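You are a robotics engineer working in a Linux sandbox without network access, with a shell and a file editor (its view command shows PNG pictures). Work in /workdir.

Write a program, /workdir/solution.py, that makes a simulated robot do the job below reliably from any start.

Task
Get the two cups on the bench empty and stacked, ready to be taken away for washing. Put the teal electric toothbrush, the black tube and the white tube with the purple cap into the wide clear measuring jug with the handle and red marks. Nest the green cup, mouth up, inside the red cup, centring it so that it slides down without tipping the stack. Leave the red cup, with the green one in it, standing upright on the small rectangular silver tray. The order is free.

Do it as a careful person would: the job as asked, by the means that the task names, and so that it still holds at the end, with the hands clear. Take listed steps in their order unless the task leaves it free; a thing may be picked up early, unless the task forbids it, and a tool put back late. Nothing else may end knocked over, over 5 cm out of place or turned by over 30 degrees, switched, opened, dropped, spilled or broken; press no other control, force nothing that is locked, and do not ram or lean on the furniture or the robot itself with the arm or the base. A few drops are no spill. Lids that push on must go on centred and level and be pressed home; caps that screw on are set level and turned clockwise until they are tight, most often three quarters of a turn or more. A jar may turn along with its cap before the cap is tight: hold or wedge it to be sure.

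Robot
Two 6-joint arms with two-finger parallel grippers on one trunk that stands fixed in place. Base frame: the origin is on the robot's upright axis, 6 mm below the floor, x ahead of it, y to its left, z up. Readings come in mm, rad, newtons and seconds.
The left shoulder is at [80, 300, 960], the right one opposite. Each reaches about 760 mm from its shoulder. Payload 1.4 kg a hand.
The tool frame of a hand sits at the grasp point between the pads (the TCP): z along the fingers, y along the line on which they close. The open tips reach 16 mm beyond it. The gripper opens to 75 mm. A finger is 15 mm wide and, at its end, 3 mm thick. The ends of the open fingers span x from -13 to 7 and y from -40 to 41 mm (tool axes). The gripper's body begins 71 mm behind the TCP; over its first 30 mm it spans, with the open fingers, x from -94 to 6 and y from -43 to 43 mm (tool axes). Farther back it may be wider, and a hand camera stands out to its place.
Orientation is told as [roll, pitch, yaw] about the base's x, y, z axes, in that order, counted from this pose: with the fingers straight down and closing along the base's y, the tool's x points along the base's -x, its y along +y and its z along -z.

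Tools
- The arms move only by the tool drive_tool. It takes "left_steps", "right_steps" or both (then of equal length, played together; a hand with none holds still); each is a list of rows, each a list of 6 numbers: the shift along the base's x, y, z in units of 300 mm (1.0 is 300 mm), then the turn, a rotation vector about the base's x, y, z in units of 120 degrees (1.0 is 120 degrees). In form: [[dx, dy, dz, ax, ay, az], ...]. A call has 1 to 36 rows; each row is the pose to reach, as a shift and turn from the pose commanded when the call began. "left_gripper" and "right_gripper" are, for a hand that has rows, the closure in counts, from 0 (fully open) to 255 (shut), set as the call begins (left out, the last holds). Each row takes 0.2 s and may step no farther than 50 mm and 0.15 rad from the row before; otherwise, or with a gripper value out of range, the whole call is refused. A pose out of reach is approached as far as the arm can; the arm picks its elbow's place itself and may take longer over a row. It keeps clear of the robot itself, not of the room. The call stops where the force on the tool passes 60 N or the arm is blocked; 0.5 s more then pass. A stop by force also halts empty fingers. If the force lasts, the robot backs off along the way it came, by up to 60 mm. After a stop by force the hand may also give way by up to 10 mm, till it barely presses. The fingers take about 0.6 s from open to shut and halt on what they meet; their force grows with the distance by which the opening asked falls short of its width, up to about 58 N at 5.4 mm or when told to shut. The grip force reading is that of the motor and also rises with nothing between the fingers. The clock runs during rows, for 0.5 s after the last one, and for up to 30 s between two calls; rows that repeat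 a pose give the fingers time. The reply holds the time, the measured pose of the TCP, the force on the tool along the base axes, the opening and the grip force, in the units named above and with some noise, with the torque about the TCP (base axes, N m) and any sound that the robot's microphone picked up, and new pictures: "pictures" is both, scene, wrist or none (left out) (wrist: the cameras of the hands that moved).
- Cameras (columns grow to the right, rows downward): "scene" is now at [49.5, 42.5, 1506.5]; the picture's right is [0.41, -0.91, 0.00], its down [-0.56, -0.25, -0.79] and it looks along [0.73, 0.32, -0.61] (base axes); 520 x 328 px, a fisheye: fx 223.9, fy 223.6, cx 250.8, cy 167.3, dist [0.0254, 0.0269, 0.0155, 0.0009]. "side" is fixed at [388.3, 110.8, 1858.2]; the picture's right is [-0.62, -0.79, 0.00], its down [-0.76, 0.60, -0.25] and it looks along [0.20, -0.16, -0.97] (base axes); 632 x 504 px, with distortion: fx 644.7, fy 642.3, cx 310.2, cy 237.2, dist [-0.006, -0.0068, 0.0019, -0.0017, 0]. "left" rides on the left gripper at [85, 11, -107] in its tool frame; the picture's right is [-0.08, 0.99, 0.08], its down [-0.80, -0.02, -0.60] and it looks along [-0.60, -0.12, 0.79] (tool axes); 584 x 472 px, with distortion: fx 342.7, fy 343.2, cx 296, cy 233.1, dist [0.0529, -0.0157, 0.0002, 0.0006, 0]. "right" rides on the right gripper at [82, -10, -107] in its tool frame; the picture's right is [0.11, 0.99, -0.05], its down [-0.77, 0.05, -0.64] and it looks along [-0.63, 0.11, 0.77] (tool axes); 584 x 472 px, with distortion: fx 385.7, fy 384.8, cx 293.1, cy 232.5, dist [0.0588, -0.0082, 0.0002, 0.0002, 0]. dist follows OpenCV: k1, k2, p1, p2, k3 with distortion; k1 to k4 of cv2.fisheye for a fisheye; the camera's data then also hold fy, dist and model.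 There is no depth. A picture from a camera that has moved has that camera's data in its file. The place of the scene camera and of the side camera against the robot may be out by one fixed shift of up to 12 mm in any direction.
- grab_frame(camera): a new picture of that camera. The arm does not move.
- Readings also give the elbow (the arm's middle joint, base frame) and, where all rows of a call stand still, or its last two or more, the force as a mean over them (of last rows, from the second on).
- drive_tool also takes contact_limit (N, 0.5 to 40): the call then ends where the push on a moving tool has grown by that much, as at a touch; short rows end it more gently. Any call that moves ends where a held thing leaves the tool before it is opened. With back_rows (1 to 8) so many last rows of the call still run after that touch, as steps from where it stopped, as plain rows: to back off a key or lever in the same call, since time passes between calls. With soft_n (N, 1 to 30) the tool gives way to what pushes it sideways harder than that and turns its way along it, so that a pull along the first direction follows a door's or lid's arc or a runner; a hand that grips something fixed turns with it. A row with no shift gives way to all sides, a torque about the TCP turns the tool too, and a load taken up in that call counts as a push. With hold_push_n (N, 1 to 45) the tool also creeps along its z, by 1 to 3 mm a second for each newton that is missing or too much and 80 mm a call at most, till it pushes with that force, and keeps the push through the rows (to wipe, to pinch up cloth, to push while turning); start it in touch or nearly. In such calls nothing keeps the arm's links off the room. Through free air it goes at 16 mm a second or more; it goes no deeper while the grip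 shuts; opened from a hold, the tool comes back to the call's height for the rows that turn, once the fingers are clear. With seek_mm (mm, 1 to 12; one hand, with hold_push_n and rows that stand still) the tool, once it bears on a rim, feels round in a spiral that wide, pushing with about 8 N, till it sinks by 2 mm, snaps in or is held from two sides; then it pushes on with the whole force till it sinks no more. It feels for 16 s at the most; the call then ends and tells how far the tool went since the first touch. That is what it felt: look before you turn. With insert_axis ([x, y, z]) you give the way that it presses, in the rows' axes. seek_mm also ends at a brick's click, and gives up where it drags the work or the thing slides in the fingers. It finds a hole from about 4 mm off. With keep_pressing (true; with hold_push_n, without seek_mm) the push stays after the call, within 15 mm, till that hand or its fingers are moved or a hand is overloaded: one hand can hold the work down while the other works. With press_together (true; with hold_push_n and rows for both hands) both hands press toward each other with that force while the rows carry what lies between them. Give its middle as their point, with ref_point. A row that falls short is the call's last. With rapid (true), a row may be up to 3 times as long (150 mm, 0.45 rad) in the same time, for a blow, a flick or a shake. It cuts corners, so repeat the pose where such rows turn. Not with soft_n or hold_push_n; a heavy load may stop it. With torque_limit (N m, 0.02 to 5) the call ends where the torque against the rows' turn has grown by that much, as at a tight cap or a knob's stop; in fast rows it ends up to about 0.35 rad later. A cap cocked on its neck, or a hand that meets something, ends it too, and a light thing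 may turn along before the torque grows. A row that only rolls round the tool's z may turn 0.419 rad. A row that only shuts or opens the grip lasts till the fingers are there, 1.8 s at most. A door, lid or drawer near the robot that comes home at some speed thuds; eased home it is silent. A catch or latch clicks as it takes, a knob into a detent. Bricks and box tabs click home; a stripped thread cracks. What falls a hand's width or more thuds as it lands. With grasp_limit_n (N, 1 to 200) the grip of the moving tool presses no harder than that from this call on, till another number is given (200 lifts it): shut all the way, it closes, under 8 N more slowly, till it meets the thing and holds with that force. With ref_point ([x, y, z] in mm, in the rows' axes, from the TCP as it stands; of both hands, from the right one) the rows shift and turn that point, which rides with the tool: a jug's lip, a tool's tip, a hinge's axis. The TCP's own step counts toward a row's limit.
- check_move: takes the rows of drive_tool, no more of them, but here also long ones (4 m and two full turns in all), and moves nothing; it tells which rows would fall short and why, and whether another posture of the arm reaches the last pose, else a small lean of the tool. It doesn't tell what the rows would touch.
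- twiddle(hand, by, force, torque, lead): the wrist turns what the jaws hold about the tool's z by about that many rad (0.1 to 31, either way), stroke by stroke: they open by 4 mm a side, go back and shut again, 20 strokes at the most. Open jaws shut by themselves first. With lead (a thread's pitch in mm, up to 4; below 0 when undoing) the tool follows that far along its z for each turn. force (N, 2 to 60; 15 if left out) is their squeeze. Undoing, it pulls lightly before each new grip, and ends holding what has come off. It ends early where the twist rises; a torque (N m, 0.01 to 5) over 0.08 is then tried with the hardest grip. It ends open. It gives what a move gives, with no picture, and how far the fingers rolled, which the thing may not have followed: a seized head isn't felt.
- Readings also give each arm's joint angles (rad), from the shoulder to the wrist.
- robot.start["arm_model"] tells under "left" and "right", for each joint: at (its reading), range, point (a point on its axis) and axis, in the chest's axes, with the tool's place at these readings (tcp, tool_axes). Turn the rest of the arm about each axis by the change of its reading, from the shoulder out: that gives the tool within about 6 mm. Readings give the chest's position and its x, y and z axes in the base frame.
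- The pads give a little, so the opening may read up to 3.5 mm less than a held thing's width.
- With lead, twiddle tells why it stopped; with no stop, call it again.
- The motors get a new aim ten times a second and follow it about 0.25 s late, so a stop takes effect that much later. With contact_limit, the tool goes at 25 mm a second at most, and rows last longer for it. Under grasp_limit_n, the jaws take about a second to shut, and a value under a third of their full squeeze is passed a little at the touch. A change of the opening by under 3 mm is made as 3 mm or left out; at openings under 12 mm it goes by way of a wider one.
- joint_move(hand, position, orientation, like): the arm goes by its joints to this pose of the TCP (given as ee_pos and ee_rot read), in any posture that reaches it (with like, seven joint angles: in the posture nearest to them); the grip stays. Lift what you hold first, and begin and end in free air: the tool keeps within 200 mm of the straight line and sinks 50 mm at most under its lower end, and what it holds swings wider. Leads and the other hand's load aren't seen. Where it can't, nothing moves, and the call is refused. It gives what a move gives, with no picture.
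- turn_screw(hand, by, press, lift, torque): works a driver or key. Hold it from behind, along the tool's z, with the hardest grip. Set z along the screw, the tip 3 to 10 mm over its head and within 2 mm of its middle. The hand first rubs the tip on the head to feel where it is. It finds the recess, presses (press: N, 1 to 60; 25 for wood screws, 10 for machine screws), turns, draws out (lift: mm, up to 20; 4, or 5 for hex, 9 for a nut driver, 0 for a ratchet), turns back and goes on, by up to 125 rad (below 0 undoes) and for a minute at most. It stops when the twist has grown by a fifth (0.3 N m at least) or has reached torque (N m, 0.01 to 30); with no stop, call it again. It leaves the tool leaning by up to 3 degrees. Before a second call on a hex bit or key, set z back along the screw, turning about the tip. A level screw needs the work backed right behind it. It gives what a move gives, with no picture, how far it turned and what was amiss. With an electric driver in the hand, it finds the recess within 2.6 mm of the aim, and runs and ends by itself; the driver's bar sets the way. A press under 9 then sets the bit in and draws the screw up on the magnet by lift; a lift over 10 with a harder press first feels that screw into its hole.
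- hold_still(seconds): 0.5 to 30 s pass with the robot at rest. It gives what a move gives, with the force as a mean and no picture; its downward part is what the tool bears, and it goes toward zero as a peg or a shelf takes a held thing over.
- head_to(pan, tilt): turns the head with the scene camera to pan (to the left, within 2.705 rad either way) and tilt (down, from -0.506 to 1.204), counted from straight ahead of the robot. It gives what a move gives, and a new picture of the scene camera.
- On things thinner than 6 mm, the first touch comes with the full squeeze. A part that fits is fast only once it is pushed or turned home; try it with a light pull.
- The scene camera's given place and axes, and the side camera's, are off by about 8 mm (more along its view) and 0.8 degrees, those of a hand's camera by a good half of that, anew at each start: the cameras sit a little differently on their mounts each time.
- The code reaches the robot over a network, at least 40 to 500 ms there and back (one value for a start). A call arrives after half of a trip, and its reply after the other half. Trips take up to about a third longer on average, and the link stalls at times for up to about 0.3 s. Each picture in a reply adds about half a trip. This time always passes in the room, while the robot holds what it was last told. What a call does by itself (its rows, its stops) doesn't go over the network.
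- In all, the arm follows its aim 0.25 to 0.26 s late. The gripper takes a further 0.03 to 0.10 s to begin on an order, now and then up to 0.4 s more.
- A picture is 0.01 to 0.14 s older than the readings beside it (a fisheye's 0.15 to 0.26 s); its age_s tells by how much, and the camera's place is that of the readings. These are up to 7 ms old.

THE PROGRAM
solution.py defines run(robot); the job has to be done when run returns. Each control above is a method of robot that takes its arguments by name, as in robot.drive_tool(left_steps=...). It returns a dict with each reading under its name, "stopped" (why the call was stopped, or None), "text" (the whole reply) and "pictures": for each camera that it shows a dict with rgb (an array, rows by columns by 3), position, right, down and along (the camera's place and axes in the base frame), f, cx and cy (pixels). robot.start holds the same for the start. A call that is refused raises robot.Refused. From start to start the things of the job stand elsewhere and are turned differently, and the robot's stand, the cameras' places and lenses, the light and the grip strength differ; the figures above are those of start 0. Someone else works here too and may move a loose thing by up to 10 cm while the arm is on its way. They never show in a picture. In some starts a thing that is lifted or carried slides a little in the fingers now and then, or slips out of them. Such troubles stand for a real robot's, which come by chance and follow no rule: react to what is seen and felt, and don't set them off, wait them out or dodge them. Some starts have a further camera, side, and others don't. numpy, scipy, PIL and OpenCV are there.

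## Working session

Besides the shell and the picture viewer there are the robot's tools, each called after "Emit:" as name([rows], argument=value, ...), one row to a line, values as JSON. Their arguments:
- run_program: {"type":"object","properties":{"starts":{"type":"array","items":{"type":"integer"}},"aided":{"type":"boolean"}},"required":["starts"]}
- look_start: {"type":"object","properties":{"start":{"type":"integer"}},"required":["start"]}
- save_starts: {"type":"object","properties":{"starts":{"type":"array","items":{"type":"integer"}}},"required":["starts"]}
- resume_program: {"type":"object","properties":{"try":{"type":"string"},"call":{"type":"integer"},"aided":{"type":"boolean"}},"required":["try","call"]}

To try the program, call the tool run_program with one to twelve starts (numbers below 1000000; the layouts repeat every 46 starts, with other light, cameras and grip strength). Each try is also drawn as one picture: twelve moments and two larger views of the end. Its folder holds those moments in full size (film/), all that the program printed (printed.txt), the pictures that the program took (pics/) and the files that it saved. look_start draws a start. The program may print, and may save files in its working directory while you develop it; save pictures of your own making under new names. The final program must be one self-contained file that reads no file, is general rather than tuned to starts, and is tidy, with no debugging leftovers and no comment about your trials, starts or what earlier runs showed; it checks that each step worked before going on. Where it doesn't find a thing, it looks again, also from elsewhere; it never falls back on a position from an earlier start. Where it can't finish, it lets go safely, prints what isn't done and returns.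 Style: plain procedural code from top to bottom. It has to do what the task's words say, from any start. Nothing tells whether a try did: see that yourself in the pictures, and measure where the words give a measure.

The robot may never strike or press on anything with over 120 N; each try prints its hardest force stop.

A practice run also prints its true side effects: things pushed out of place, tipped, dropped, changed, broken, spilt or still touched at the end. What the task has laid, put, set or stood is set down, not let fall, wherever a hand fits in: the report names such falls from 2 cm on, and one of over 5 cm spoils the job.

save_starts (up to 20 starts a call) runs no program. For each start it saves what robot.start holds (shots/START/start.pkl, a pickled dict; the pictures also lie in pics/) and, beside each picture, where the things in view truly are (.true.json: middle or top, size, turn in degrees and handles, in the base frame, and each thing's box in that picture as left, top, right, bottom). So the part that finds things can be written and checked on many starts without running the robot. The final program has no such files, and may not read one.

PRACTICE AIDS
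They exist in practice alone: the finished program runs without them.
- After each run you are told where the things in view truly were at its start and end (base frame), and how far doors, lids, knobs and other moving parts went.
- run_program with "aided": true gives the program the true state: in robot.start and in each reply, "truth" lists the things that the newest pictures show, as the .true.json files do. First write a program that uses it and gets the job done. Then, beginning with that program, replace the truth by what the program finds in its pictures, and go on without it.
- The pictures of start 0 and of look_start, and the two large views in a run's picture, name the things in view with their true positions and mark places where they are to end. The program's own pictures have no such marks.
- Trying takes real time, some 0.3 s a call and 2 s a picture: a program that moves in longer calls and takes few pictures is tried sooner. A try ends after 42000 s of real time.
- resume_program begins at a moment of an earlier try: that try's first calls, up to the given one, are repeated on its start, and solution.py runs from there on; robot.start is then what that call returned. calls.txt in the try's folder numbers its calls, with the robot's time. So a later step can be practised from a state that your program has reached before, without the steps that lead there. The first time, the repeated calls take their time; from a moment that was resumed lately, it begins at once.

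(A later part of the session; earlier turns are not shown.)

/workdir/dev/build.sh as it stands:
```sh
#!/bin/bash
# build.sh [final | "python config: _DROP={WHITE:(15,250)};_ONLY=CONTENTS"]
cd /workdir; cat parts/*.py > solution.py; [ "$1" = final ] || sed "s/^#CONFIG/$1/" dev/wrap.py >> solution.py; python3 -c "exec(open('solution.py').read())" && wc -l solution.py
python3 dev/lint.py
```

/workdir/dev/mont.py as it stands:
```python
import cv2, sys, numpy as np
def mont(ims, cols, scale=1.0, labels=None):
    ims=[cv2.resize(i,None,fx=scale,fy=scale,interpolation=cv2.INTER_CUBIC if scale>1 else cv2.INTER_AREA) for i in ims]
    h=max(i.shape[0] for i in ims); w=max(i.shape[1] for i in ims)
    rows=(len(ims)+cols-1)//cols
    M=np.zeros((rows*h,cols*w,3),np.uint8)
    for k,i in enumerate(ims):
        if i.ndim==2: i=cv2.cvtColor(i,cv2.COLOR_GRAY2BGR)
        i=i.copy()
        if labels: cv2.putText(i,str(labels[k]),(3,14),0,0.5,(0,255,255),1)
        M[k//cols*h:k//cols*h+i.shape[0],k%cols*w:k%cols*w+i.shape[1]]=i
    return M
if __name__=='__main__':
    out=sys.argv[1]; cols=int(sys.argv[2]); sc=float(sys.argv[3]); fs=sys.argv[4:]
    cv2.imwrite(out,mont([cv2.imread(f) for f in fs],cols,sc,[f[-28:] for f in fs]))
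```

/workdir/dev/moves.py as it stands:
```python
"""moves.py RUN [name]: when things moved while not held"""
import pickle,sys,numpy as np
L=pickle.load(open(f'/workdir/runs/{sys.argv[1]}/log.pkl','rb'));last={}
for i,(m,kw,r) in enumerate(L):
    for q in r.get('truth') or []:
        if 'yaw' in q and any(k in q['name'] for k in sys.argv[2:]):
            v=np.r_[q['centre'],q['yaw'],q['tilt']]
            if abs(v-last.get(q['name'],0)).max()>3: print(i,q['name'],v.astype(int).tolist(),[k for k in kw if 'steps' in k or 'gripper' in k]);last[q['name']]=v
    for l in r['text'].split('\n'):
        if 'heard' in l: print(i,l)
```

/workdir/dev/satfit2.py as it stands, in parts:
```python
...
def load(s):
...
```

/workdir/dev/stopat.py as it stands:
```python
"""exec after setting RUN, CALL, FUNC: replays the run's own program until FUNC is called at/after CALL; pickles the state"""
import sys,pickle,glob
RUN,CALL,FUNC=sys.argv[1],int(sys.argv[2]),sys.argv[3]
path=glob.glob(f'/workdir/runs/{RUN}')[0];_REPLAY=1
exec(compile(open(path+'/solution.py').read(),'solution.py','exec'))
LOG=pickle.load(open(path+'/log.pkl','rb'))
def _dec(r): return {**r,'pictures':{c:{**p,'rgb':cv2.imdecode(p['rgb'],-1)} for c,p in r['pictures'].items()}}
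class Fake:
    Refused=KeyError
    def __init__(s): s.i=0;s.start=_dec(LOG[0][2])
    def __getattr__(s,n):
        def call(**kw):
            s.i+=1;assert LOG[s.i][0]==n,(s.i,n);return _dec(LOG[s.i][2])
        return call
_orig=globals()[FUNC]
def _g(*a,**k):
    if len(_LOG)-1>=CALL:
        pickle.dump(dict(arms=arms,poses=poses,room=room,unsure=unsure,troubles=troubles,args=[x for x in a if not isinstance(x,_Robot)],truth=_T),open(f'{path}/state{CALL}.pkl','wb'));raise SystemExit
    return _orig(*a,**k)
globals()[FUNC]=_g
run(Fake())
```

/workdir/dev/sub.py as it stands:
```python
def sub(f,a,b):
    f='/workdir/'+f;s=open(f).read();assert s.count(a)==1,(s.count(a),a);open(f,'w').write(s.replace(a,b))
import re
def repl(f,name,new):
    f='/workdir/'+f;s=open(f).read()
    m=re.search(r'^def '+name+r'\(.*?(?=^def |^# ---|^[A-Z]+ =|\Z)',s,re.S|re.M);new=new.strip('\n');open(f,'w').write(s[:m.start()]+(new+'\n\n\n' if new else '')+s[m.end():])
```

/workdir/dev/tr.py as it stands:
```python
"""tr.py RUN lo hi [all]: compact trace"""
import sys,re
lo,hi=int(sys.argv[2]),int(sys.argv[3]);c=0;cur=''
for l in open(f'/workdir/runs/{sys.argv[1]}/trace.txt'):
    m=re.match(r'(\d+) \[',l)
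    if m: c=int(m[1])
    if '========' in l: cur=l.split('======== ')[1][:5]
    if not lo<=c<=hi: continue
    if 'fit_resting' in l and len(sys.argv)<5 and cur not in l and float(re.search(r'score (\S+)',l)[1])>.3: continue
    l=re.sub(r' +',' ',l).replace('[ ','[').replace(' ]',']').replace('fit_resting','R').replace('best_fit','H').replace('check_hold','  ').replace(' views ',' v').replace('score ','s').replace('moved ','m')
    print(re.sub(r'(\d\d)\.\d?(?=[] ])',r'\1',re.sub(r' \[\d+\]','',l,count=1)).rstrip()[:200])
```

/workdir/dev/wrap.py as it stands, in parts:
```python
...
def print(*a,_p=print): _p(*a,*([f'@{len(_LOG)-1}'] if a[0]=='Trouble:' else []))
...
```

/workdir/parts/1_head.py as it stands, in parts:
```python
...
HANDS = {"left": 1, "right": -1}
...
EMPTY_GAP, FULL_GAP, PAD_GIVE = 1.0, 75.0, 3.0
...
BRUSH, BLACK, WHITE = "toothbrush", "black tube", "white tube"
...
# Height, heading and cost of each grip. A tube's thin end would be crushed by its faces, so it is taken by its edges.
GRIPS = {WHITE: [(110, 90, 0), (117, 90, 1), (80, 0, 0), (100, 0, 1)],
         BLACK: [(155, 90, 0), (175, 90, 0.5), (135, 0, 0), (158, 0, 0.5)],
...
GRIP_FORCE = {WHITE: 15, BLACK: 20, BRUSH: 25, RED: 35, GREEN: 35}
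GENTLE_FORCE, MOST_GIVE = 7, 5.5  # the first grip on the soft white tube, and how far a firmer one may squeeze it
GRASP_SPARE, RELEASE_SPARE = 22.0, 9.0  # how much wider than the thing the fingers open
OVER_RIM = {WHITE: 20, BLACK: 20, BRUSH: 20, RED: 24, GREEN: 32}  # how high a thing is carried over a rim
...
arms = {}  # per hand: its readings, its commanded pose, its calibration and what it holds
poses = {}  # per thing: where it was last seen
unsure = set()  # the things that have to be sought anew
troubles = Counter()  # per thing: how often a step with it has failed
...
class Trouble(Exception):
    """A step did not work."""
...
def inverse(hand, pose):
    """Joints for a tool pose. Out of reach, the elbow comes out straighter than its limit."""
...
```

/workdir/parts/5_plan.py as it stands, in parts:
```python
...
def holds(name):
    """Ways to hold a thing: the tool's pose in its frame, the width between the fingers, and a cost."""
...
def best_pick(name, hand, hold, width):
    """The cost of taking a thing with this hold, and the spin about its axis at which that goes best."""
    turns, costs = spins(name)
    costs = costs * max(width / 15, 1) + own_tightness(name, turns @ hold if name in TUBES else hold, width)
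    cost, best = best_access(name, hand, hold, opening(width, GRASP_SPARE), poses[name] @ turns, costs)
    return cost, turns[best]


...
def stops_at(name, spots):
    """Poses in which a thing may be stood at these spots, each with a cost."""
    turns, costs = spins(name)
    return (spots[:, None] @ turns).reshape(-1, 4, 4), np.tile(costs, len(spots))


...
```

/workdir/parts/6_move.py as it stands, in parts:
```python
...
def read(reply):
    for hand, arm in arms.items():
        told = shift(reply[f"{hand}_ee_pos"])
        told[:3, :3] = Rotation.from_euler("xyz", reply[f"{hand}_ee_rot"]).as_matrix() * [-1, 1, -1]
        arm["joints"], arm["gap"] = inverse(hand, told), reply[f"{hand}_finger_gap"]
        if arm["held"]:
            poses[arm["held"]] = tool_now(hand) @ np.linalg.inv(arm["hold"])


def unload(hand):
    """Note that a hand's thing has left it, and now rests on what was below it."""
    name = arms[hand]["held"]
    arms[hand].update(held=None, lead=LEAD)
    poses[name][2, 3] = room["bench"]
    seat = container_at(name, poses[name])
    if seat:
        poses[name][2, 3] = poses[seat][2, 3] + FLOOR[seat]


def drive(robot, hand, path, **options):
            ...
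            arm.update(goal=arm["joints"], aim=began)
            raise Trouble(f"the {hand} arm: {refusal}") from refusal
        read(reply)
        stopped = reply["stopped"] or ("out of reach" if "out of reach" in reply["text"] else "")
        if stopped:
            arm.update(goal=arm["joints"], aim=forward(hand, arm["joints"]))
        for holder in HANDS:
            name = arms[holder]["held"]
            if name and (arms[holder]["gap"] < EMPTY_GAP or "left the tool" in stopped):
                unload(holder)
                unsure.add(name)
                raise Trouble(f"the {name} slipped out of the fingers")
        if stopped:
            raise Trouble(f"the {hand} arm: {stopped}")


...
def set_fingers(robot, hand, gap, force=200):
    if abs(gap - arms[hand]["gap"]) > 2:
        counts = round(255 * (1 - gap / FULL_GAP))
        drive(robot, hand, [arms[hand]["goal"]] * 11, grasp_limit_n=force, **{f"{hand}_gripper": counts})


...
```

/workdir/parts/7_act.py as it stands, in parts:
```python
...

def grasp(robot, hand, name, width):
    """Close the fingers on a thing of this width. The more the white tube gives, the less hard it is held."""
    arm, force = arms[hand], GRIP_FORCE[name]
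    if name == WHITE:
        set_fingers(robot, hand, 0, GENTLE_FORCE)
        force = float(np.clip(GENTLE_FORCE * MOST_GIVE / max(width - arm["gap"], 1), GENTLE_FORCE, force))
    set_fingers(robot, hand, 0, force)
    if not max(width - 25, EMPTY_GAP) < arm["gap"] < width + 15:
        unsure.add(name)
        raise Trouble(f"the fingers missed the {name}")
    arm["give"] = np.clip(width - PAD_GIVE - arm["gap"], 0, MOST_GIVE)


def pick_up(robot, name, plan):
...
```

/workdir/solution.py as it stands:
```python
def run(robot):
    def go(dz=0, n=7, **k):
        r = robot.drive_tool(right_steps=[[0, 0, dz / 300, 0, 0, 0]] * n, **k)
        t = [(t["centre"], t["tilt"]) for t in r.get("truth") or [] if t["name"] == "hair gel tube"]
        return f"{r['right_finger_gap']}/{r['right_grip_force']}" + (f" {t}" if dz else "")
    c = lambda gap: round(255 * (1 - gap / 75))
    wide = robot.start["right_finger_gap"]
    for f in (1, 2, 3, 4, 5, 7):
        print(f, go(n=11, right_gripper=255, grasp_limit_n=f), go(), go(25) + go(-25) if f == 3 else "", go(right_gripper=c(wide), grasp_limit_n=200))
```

```bash
cd /workdir && cat > /tmp/e.py <<'EOF'
import sys; sys.path.insert(0,'dev')
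from sub import *
sub('parts/1_head.py','''GENTLE_FORCE, MOST_GIVE = 7, 5.5  # the first grip on the soft white tube, and how far a firmer one may squeeze it
''','''TOUCH_FORCE, FIRM_FORCE = 1, 8
SQUEEZE = 0.11  # the share of its width by which a soft thing may be squeezed after the touch
''')
sub('parts/1_head.py','''(80, 0, 0), (100, 0, 1)]''','''(76, 0, 0), (90, 0, 3)]''')
sub('parts/6_move.py','''        arm["joints"], arm["gap"] = inverse(hand, told), reply[f"{hand}_finger_gap"]
''','''        arm.update(joints=inverse(hand, told), gap=reply[f"{hand}_finger_gap"], force=reply[f"{hand}_grip_force"])
''')
sub('parts/6_move.py','''def unload(hand):
''','''def is_empty(hand, name):
    """Whether the fingers that were closed on this thing have nothing between them."""
    return arms[hand]["gap"] < EMPTY_GAP or name == WHITE and arms[hand]["force"] < TOUCH_FORCE / 2


def unload(hand):
''')
sub('parts/6_move.py','''(arms[holder]["gap"] < EMPTY_GAP or "left the tool" in stopped)''','''(is_empty(holder, name) or "left the tool" in stopped)''')
repl('parts/7_act.py','grasp','''def grasp(robot, hand, name, width):
    """Close the fingers on a thing of this width. The white tube is squeezed a little, and no more if it is soft."""
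    arm = arms[hand]
    if name == WHITE:
        set_fingers(robot, hand, 0, TOUCH_FORCE)
        set_fingers(robot, hand, (1 - SQUEEZE) * arm["gap"], GRIP_FORCE[name])
    if name != WHITE or arm["force"] > FIRM_FORCE:
        set_fingers(robot, hand, 0, GRIP_FORCE[name])
    if is_empty(hand, name) or not width - 25 < arm["gap"] < width + 15:
        unsure.add(name)
        raise Trouble(f"the fingers missed the {name}")
    arm["give"] = np.clip(width - PAD_GIVE - arm["gap"], 0, SQUEEZE * width)
''')
EOF
python3 /tmp/e.py; dev/build.sh "_ONLY=[WHITE]"; sed -n '/^def grasp/,/^def pick_up/p' parts/7_act.py | tail -6
cat >> solution.py <<'EOF'
_pm=plan_move
def plan_move(name):
    if troubles[name]: return _pm(name)
    o=[(h,hold,w) for h in HANDS for hold,w,_ in holds(name) if 26<w<35]
    c=[best_pick(name,*x)[0] for x in o];h,hold,w=o[np.argmin(c)];print('face',w,min(c))
    return {"cost":min(c),"hand":h,"hold":best_pick(name,h,hold,w)[1]@hold,"width":w,"stop":stops_at(name,poses[name][None].copy())}
EOF
```

```text
1781 solution.py
undefined [] unused ['build_edges'] long []
        unsure.add(name)
        raise Trouble(f"the fingers missed the {name}")
    arm["give"] = np.clip(width - PAD_GIVE - arm["gap"], 0, SQUEEZE * width)


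def pick_up(robot, name, plan):
```

Emit:
run_program(starts=[74,75,68,64], aided=true)

```text
start 74: the program ran to its end; ended at 1182 s after 324 calls; force stops 0; side effects: laundry jug tipped; hair gel tube broken; laundry jug was pushed out of place; picture: runs/044_start74/film.png
truly, at the start (base frame, mm): electric toothbrush middle [562.0, -22.0, 934.0], turned 105.0 degrees; measuring jug middle [618.0, -298.0, 898.0], turned -81.0 degrees; face wash tube middle [715.0, -74.0, 925.0], turned 82.0 degrees; hair gel tube middle [527.0, -172.0, 888.0], turned 129.0 degrees; rinse mug middle [562.0, -23.0, 868.0], turned 105.0 degrees; red cup middle [715.0, -74.0, 873.0], turned 82.0 degrees; jewellery tray middle [601.0, 209.0, 833.0], turned 118.0 degrees; gold bangle middle [612.0, 360.0, 830.0], turned 88.0 degrees; silver locket middle [615.0, 440.0, 831.0], turned 88.0 degrees; polish drawer middle [627.0, 357.0, 703.0], slid to 0.0 (shut 0.0, open 240.0); wide middle drawer middle [606.0, -145.0, 722.0], slid to 0.0 (shut 0.0, open 240.0); lipstick cap middle [727.0, -206.0, 877.0], turned -117.0 degrees; lipstick middle [727.0, -206.0, 859.0], turned -117.0 degrees; red nail tips middle [739.0, -385.0, 839.0], turned -139.0 degrees; toothbrush head middle [569.0, -21.0, 1030.0], turned to 0.0 degrees (shut 0.0, open 360.0); brush drawer middle [627.0, 357.0, 553.0], slid to 0.0 (shut 0.0, open 240.0)
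truly, at the end (base frame, mm): electric toothbrush middle [562.0, -22.0, 934.0], turned 105.0 degrees; measuring jug middle [714.0, -358.0, 886.0], turned -119.0 degrees; face wash tube middle [715.0, -74.0, 925.0], turned 82.0 degrees; hair gel tube middle [522.0, -171.0, 888.0], turned 129.0 degrees; rinse mug middle [562.0, -23.0, 868.0], turned 105.0 degrees; red cup middle [715.0, -74.0, 873.0], turned 82.0 degrees; jewellery tray middle [601.0, 209.0, 833.0], turned 118.0 degrees; toothbrush head middle [569.0, -21.0, 1030.0], turned to 0.0 degrees (shut 0.0, open 360.0); gold bangle middle [612.0, 360.0, 830.0], turned 88.0 degrees; silver locket middle [615.0, 440.0, 831.0], turned 88.0 degrees; lipstick cap middle [727.0, -206.0, 877.0], turned -117.0 degrees; lipstick middle [727.0, -206.0, 859.0], turned -117.0 degrees
truly, parts that move: polish drawer slides from 0 (shut) to 240 (open) mm: 0 at the start, 0 to 0 on the way, 0 at the end; wide middle drawer slides from 0 (shut) to 240 (open) mm: 0 at the start, 0 to 0 on the way, 0 at the end; toothbrush head turns from 0 (shut) to 360 (open) degrees: 0 at the start, 0 to 0 on the way, 0 at the end; brush drawer slides from 0 (shut) to 240 (open) mm: 0 at the start, 0 to 0 on the way, 0 at the end; toothbrush button slides from 0 (shut) to 3 (open) mm: -0 at the start, -0 to -0 on the way, -0 at the end; hair dryer switch turns from 0 (shut) to 50 (open) degrees: -0 at the start, -0 to -0 on the way, -0 at the end; wax heat dial turns from 0 (shut) to 140 (open) degrees: 0 at the start, 0 to 0 on the way, 0 at the end
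face 28.038529699431223 1.764763683233538
Trouble: the white tube slipped out of the fingers @103
Trouble: the right arm: stopped in row 2 (right hand): the held thing left the tool; the commanded pose is now the measured one @134
Trouble: the right arm: stopped in row 4 (right hand): the held thing left the tool; the commanded pose is now the measured one @153
Trouble: the right arm: stopped in row 5 (right hand): the held thing left the tool; the commanded pose is now the measured one @172
Trouble: not seen where expected: jug @203
Trouble: the jug can't be found @217
Trouble: not seen where expected: jug @233
Trouble: the jug can't be found @247
Trouble: the jug can't be found @261
Trouble: the jug can't be found @276
Not done: the white tube in the jug, the toothbrush in the jug, the black tube in the jug, the red cup in the tray, the green cup in the red cup

start 75: the program ran to its end; ended at 735 s after 226 calls; force stops 0; side effects: none; picture: runs/044_start75/film.png
truly, at the start (base frame, mm): electric toothbrush middle [504.0, 133.0, 936.0], turned 105.0 degrees; measuring jug middle [637.0, -161.0, 900.0], turned 105.0 degrees; face wash tube middle [649.0, 92.0, 927.0], turned 96.0 degrees; hair gel tube middle [485.0, 64.0, 890.0], turned 120.0 degrees; rinse mug middle [504.0, 133.0, 870.0], turned 105.0 degrees; red cup middle [649.0, 92.0, 875.0], turned 96.0 degrees; jewellery tray middle [490.0, 296.0, 835.0], turned 77.0 degrees; toothbrush button middle [521.0, 137.0, 927.0], slid to -0.0 (shut 0.0, open 3.0); toothbrush head middle [511.0, 135.0, 1032.0], turned to 0.0 degrees (shut 0.0, open 360.0); gold bangle middle [575.0, 468.0, 832.0], turned 92.0 degrees; polish drawer middle [551.0, 464.0, 705.0], slid to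 39.2 (shut 0.0, open 240.0); silver locket middle [573.0, 547.0, 833.0], turned 92.0 degrees; roller drawer middle [624.0, -539.0, 705.0], slid to 0.0 (shut 0.0, open 240.0); wide middle drawer middle [607.0, -37.0, 724.0], slid to 0.0 (shut 0.0, open 240.0); lipstick cap middle [761.0, -152.0, 878.0], turned -88.0 degrees; water beaker middle [772.0, 427.0, 892.0], turned 92.0 degrees
truly, at the end (base frame, mm): electric toothbrush middle [504.0, 133.0, 936.0], turned 105.0 degrees; measuring jug middle [637.0, -161.0, 900.0], turned 105.0 degrees; face wash tube middle [649.0, 92.0, 927.0], turned 96.0 degrees; hair gel tube middle [661.0, -168.0, 894.0], turned 100.0 degrees; rinse mug middle [504.0, 133.0, 870.0], turned 105.0 degrees; red cup middle [649.0, 92.0, 875.0], turned 96.0 degrees; jewellery tray middle [490.0, 296.0, 835.0], turned 77.0 degrees; toothbrush head middle [511.0, 135.0, 1032.0], turned to 0.0 degrees (shut 0.0, open 360.0); toothbrush button middle [521.0, 137.0, 927.0], slid to -0.0 (shut 0.0, open 3.0); gold bangle middle [575.0, 468.0, 832.0], turned 92.0 degrees; silver locket middle [573.0, 547.0, 833.0], turned 92.0 degrees
truly, parts that move: toothbrush button slides from 0 (shut) to 3 (open) mm: -0 at the start, -0 to -0 on the way, -0 at the end; toothbrush head turns from 0 (shut) to 360 (open) degrees: 0 at the start, 0 to 0 on the way, 0 at the end; polish drawer slides from 0 (shut) to 240 (open) mm: 39.2 at the start, 39.2 to 39.2 on the way, 39.2 at the end; roller drawer slides from 0 (shut) to 240 (open) mm: 0 at the start, 0 to 0 on the way, 0 at the end; wide middle drawer slides from 0 (shut) to 240 (open) mm: 0 at the start, 0 to 0 on the way, 0 at the end; hair dryer switch turns from 0 (shut) to 50 (open) degrees: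 -0 at the start, -0 to -0 on the way, -0 at the end
face 27.532381029306983 7.806243100507974
Trouble: the right arm: stopped in row 5 (right hand): the held thing left the tool; the commanded pose is now the measured one @125
Trouble: the right arm: stopped in row 3 (right hand): the held thing left the tool; the commanded pose is now the measured one @143
Not done: the toothbrush in the jug, the black tube in the jug, the red cup in the tray, the green cup in the red cup

start 68: the program ran to its end; ended at 195 s after 54 calls; force stops 0; side effects: none; picture: runs/044_start68/film.png
truly, at the start (base frame, mm): electric toothbrush middle [541.0, 15.0, 934.0], turned 109.0 degrees; measuring jug middle [658.0, -251.0, 898.0], turned 150.0 degrees; face wash tube middle [669.0, 38.0, 926.0], turned 86.0 degrees; hair gel tube middle [693.0, -121.0, 888.0], turned -84.0 degrees; rinse mug middle [541.0, 15.0, 868.0], turned 109.0 degrees; red cup middle [669.0, 38.0, 873.0], turned 86.0 degrees; jewellery tray middle [667.0, 182.0, 834.0], turned 114.0 degrees; gold bangle middle [584.0, 401.0, 831.0], turned 96.0 degrees; silver locket middle [576.0, 480.0, 832.0], turned 96.0 degrees; polish drawer middle [599.0, 400.0, 704.0], slid to 0.0 (shut 0.0, open 240.0); toothbrush head middle [549.0, 17.0, 1031.0], turned to 0.0 degrees (shut 0.0, open 360.0); wide middle drawer middle [649.0, -100.0, 722.0], slid to 0.0 (shut 0.0, open 240.0); water beaker middle [786.0, 343.0, 891.0], turned 96.0 degrees; lipstick cap middle [776.0, -160.0, 877.0], turned -119.0 degrees; brush drawer middle [599.0, 400.0, 554.0], slid to 0.0 (shut 0.0, open 240.0); lipstick middle [776.0, -160.0, 859.0], turned -119.0 degrees
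truly, at the end (base frame, mm): electric toothbrush middle [541.0, 15.0, 934.0], turned 109.0 degrees; measuring jug middle [658.0, -251.0, 898.0], turned 150.0 degrees; face wash tube middle [669.0, 38.0, 926.0], turned 86.0 degrees; hair gel tube middle [693.0, -121.0, 888.0], turned -84.0 degrees; rinse mug middle [541.0, 15.0, 868.0], turned 109.0 degrees; red cup middle [669.0, 38.0, 873.0], turned 86.0 degrees; jewellery tray middle [667.0, 182.0, 834.0], turned 114.0 degrees; toothbrush head middle [549.0, 17.0, 1031.0], turned to 0.0 degrees (shut 0.0, open 360.0); gold bangle middle [584.0, 401.0, 831.0], turned 96.0 degrees; toothbrush button middle [558.0, 21.0, 926.0], slid to -0.0 (shut 0.0, open 3.0); silver locket middle [576.0, 480.0, 832.0], turned 96.0 degrees
truly, parts that move: polish drawer slides from 0 (shut) to 240 (open) mm: 0 at the start, 0 to 0 on the way, 0 at the end; toothbrush head turns from 0 (shut) to 360 (open) degrees: 0 at the start, 0 to 0 on the way, 0 at the end; wide middle drawer slides from 0 (shut) to 240 (open) mm: 0 at the start, 0 to 0 on the way, 0 at the end; brush drawer slides from 0 (shut) to 240 (open) mm: 0 at the start, 0 to 0 on the way, 0 at the end; toothbrush button slides from 0 (shut) to 3 (open) mm: -0 at the start, -0 to -0 on the way, -0 at the end
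face 29.0341187977249 inf
Not done: the white tube in the jug, the toothbrush in the jug, the black tube in the jug, the red cup in the tray, the green cup in the red cup

start 64: the program ran to its end; ended at 565 s after 189 calls; force stops 0; side effects: none; picture: runs/044_start64/film.png
truly, at the start (base frame, mm): electric toothbrush middle [564.0, 96.0, 932.0], turned 101.0 degrees; measuring jug middle [589.0, -158.0, 896.0], turned 151.0 degrees; face wash tube middle [689.0, 105.0, 924.0], turned 108.0 degrees; hair gel tube middle [581.0, 12.0, 886.0], turned -39.0 degrees; rinse mug middle [564.0, 96.0, 866.0], turned 101.0 degrees; red cup middle [689.0, 105.0, 871.0], turned 108.0 degrees; jewellery tray middle [670.0, 246.0, 832.0], turned -122.0 degrees; gold bangle middle [620.0, 431.0, 829.0], turned 90.0 degrees; toothbrush head middle [572.0, 98.0, 1029.0], turned to 0.0 degrees (shut 0.0, open 360.0); silver locket middle [621.0, 510.0, 830.0], turned 90.0 degrees; polish drawer middle [636.0, 428.0, 702.0], slid to 0.0 (shut 0.0, open 240.0); wide middle drawer middle [634.0, -75.0, 720.0], slid to 0.0 (shut 0.0, open 240.0); roller drawer middle [606.0, -577.0, 702.0], slid to 27.8 (shut 0.0, open 240.0); lipstick cap middle [785.0, -195.0, 875.0], turned -90.0 degrees; lipstick middle [785.0, -195.0, 857.0], turned -90.0 degrees; lip pencil middle [577.0, 317.0, 520.0], turned -90.0 degrees
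truly, at the end (base frame, mm): electric toothbrush middle [564.0, 96.0, 932.0], turned 101.0 degrees; measuring jug middle [589.0, -158.0, 896.0], turned 151.0 degrees; face wash tube middle [689.0, 105.0, 924.0], turned 108.0 degrees; hair gel tube middle [618.0, -158.0, 890.0], turned -63.0 degrees; rinse mug middle [564.0, 96.0, 866.0], turned 101.0 degrees; red cup middle [689.0, 105.0, 871.0], turned 108.0 degrees; jewellery tray middle [670.0, 246.0, 832.0], turned -122.0 degrees; toothbrush head middle [572.0, 98.0, 1029.0], turned to 0.0 degrees (shut 0.0, open 360.0); gold bangle middle [620.0, 431.0, 829.0], turned 90.0 degrees; silver locket middle [621.0, 510.0, 830.0], turned 90.0 degrees
truly, parts that move: toothbrush head turns from 0 (shut) to 360 (open) degrees: 0 at the start, 0 to 0 on the way, 0 at the end; polish drawer slides from 0 (shut) to 240 (open) mm: 0 at the start, 0 to 0 on the way, 0 at the end; wide middle drawer slides from 0 (shut) to 240 (open) mm: 0 at the start, 0 to 0 on the way, 0 at the end; roller drawer slides from 0 (shut) to 240 (open) mm: 27.8 at the start, 27.8 to 27.8 on the way, 27.8 at the end; toothbrush button slides from 0 (shut) to 3 (open) mm: -0 at the start, -0 to -0 on the way, -0 at the end; hair dryer switch turns from 0 (shut) to 50 (open) degrees: -0 at the start, -0 to -0 on the way, -0 at the end; wax heat dial turns from 0 (shut) to 140 (open) degrees: 0 at the start, 0 to 0 on the way, 0 at the end
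face 28.800981946493955 13.822808786181106
Not done: the toothbrush in the jug, the black tube in the jug, the red cup in the tray, the green cup in the red cup
```

```bash
cd /workdir; python3 - <<'EOF'
import pickle,numpy as np
for s,hi in ((74,200),(75,190),(64,150)):
    L=pickle.load(open(f'/workdir/runs/044_start{s}/log.pkl','rb'));print('==',s);o=[];last=None
    for i in range(66,hi):
        n,kw,r=L[i]
        if n=='drive_tool' and 'right_steps' in kw:
            v=(r['right_finger_gap'],r['right_grip_force'])
            if 'right_gripper' in kw or r['stopped'] or (last and (abs(v[0]-last[0])>0.5 or abs(v[1]-last[1])>1.5)):
                o.append(f"{i}{'>%.0f'%(75*(1-kw['right_gripper']/255)) if 'right_gripper' in kw else ''} {v[0]}/{v[1]}{' STOP' if r['stopped'] else ''}")
            last=v
    print(' | '.join(o))
EOF
python3 dev/moves.py 044_start74 gel jug | sed 's/hair gel tube/gel/; s/measuring //; s/_steps//' | head -40 | tr '\n' ';'
```

```text
== 74
75>0 23.2/1.6 | 76>21 21.4/5.4 | 103 20.8/3.2 STOP | 104>33 32.9/0.0 | 106>75 74.7/0.0 | 120>69 69.8/0.0 | 133>0 45.9/0.5 | 134>41 40.6/5.8 STOP | 135>50 49.6/0.1 | 137>75 75.0/0.0 | 138>69 69.1/0.1 | 152>0 43.1/1.5 | 153>38 38.4/0.2 STOP | 154>47 47.4/0.2 | 156>75 75.0/0.0 | 157>69 69.1/0.2 | 171>0 36.3/1.3 | 172>32 32.5/5.1 STOP | 173>41 41.5/0.0 | 175>75 75.0/0.1 | 176>69 69.1/0.1 | 189>0 31.9/5.7 | 190>29 30.7/9.8 | 191>0 30.7/10.2
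== 75
73>0 25.2/1.3 | 74>22 23.0/3.5 | 102>34 33.9/0.4 | 106>75 74.6/0.0 | 109>69 69.6/0.0 | 124>0 45.8/0.3 | 125>41 40.6/6.0 STOP | 126>50 49.6/0.0 | 128>75 74.6/0.0 | 129>69 69.6/0.1 | 142>0 44.8/0.6 | 143>40 39.8/6.2 STOP | 144>49 48.9/0.0 | 146>75 74.8/0.1 | 147>69 69.9/0.2 | 162>0 41.3/3.8 | 163>37 37.9/7.4
== 64
108>69 68.9/0.0 | 124>0 46.6/5.3 | 125>41 45.7/11.7 | 126>0 45.7/12.0
0 jug [618, -298, 898, -81, 0] [];0 gel [527, -172, 888, 129, 0] [];77 gel [529, -170, 911, 129, 1] ['right'];82 gel [527, -167, 915, 129, 1] ['right'];87 gel [527, -166, 919, 127, 2] ['right'];88 gel [528, -165, 911, 127, 2] ['right'];92 gel [524, -169, 907, 127, 0] ['right'];100 gel [524, -168, 896, 127, 0] ['right'];103 gel [525, -168, 888, 127, 1] ['right'];192 gel [526, -168, 912, 127, 1] ['right'];198 jug [635, -324, 905, -88, 23] ['right'];198 gel [601, -266, 1040, 97, 14] ['right'];199 jug [632, -338, 904, -87, 32] ['right'];199 gel [606, -281, 1039, 93, 15] ['right'];277 gel [522, -172, 909, 129, 3] ['right'];279 gel [523, -172, 913, 129, 3] ['right'];281 gel [519, -172, 910, 129, 4] ['right'];282 gel [525, -170, 890, 129, 3] ['right'];304 jug [701, -354, 889, -121, 72] ['right'];305 jug [714, -358, 886, -119, 72] [];
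```

```bash
cd /workdir && python3 dev/tr.py 044_start74 175 203 all | grep -v " R \(tray\|black\|tooth\|red\|green\)" | cut -c1-150;  python3 - <<'EOF'
import pickle,numpy as np
L=pickle.load(open(f'/workdir/runs/044_start74/log.pkl','rb'))
for i in range(191,201):
    n,kw,r=L[i]
    if n=='drive_tool':
        h='left' if 'left_steps' in kw else 'right';R=np.array(kw[h+'_steps'])
        print(i,h,len(R),r[h+'_ee_pos'],r[h+'_ee_rot'],r[h+'_ft_force'])
        if i==198: print(np.c_[R[::3,:3]*300,R[::3,3:]*120].round().astype(int).tolist())
EOF
python3 dev/stopat.py 044_start74 197 travel >/dev/null 2>&1; ls runs/044_start74/*.pkl; sed -n '/^def state/,$p' dev/off.py
```

```text
175 plan_move ======== white tube right cost 8.7 width 47 [525 -167 943] h43 p40 stop None
176 set_fingers right 69 -> 69 F 0.1
178 R jug [614 -282 895] tilt 0.0 err [-0.6 2.6 1.8] ttilt 0 s0.43 m0.6 v1
184 R white [525 -166 888] tilt 0.0 err [1.3 2.7 5.] ttilt 0 dyaw -3 s0.60 m0.6 v3
184 R jug [615 -282 896] tilt 0.0 err [0. 1.8 2.4] ttilt 0 s0.46 m1.7 v3
187 R white [527 -165 888] tilt 0.0 err [3.1 3.9 4.8] ttilt 0 dyaw -4 s0.56 m2.1 v2
187 R jug [614 -282 895] tilt 0.0 err [-0.3 1.8 1.9] ttilt 0 s0.48 m1.4 v2
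189 set_fingers right 0 -> 31 F 5.7
190 set_fingers right 28 -> 30 F 9.8
191 set_fingers right 0 -> 30 F 10.2
193 settle right miss [1.6 -1.1 0.7] [0.1 -0.4 0.] lead [-0. -0.4 -0.3 -0.9 -0.1 -0.1] F [0.7, 0.4, 0.6]
195 H white [529 -164 917] tilt 1.5 err [5.3 5.4 12] ttilt 1 dyaw -23 s0.60 m9.2 v2
195    True gap 30 hold [-2.8 0. 111] h-72 p39
197 R jug [614 -282 896] tilt 0.0 err [-0.9 2.2 2.3] ttilt 0 s0.55 m1.2 v1
203 H white [605 -276 1037] tilt 16 err [-0. 4.9 2.8] ttilt 15 dyaw -14 s0.41 m16 v3
203    True gap 30 hold [2.8 -4.6 120] h-85 p42
203 R jug [617 -285 895] tilt 0.0 err [-13 39 -4.6] ttilt 32 s0.29 m4.7 v3
Trouble: not seen where expected: jug @203
191 right 11 [528.2, -164.4, 950.6] [0.063, -0.749, 0.503] [-2.6, -0.8, -0.5]
192 right 8 [528.7, -163.3, 975.7] [0.059, -0.754, 0.504] [0.2, -0.5, -3.5]
193 right 3 [528.0, -165.7, 972.9] [0.058, -0.747, 0.51] [0.7, 0.4, 0.6]
196 left 24 [591.0, 39.5, 1095.0] [1.192, -0.349, -2.521] [4.7, -2.0, 1.2]
198 right 36 [591.8, -269.4, 1104.9] [0.11, -0.985, -0.066] [10.4, 1.2, 4.5]
[[4, 1, 5, 0, -1, 0], [18, 4, 7, 0, -1, 0], [35, 9, 7, 0, -1, 0], [43, 11, 6, 0, -1, 0], [44, 12, 22, 0, -1, 0], [43, 11, 44, 0, -1, 0], [44, 1, 68, 1, -3, -3], [50, -38, 111, 2, -7, -13], [51, -70, 147, 4, -11, -21], [57, -84, 149, 4, -12, -25], [59, -88, 146, 5, -13, -26], [64, -102, 146, 6, -15, -30]]
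199 right 5 [595.7, -284.1, 1103.2] [0.148, -1.012, -0.164] [4.9, -0.2, 1.7]
runs/044_start74/log.pkl
runs/044_start74/state197.pkl
def state(run,call):
    f=pickle.load(open(f'/workdir/runs/{run}/state{call}.pkl','rb'))
    for k in('arms','poses','room','unsure','troubles'): globals()[k].clear();globals()[k].update(f[k])
    return f['args']
```

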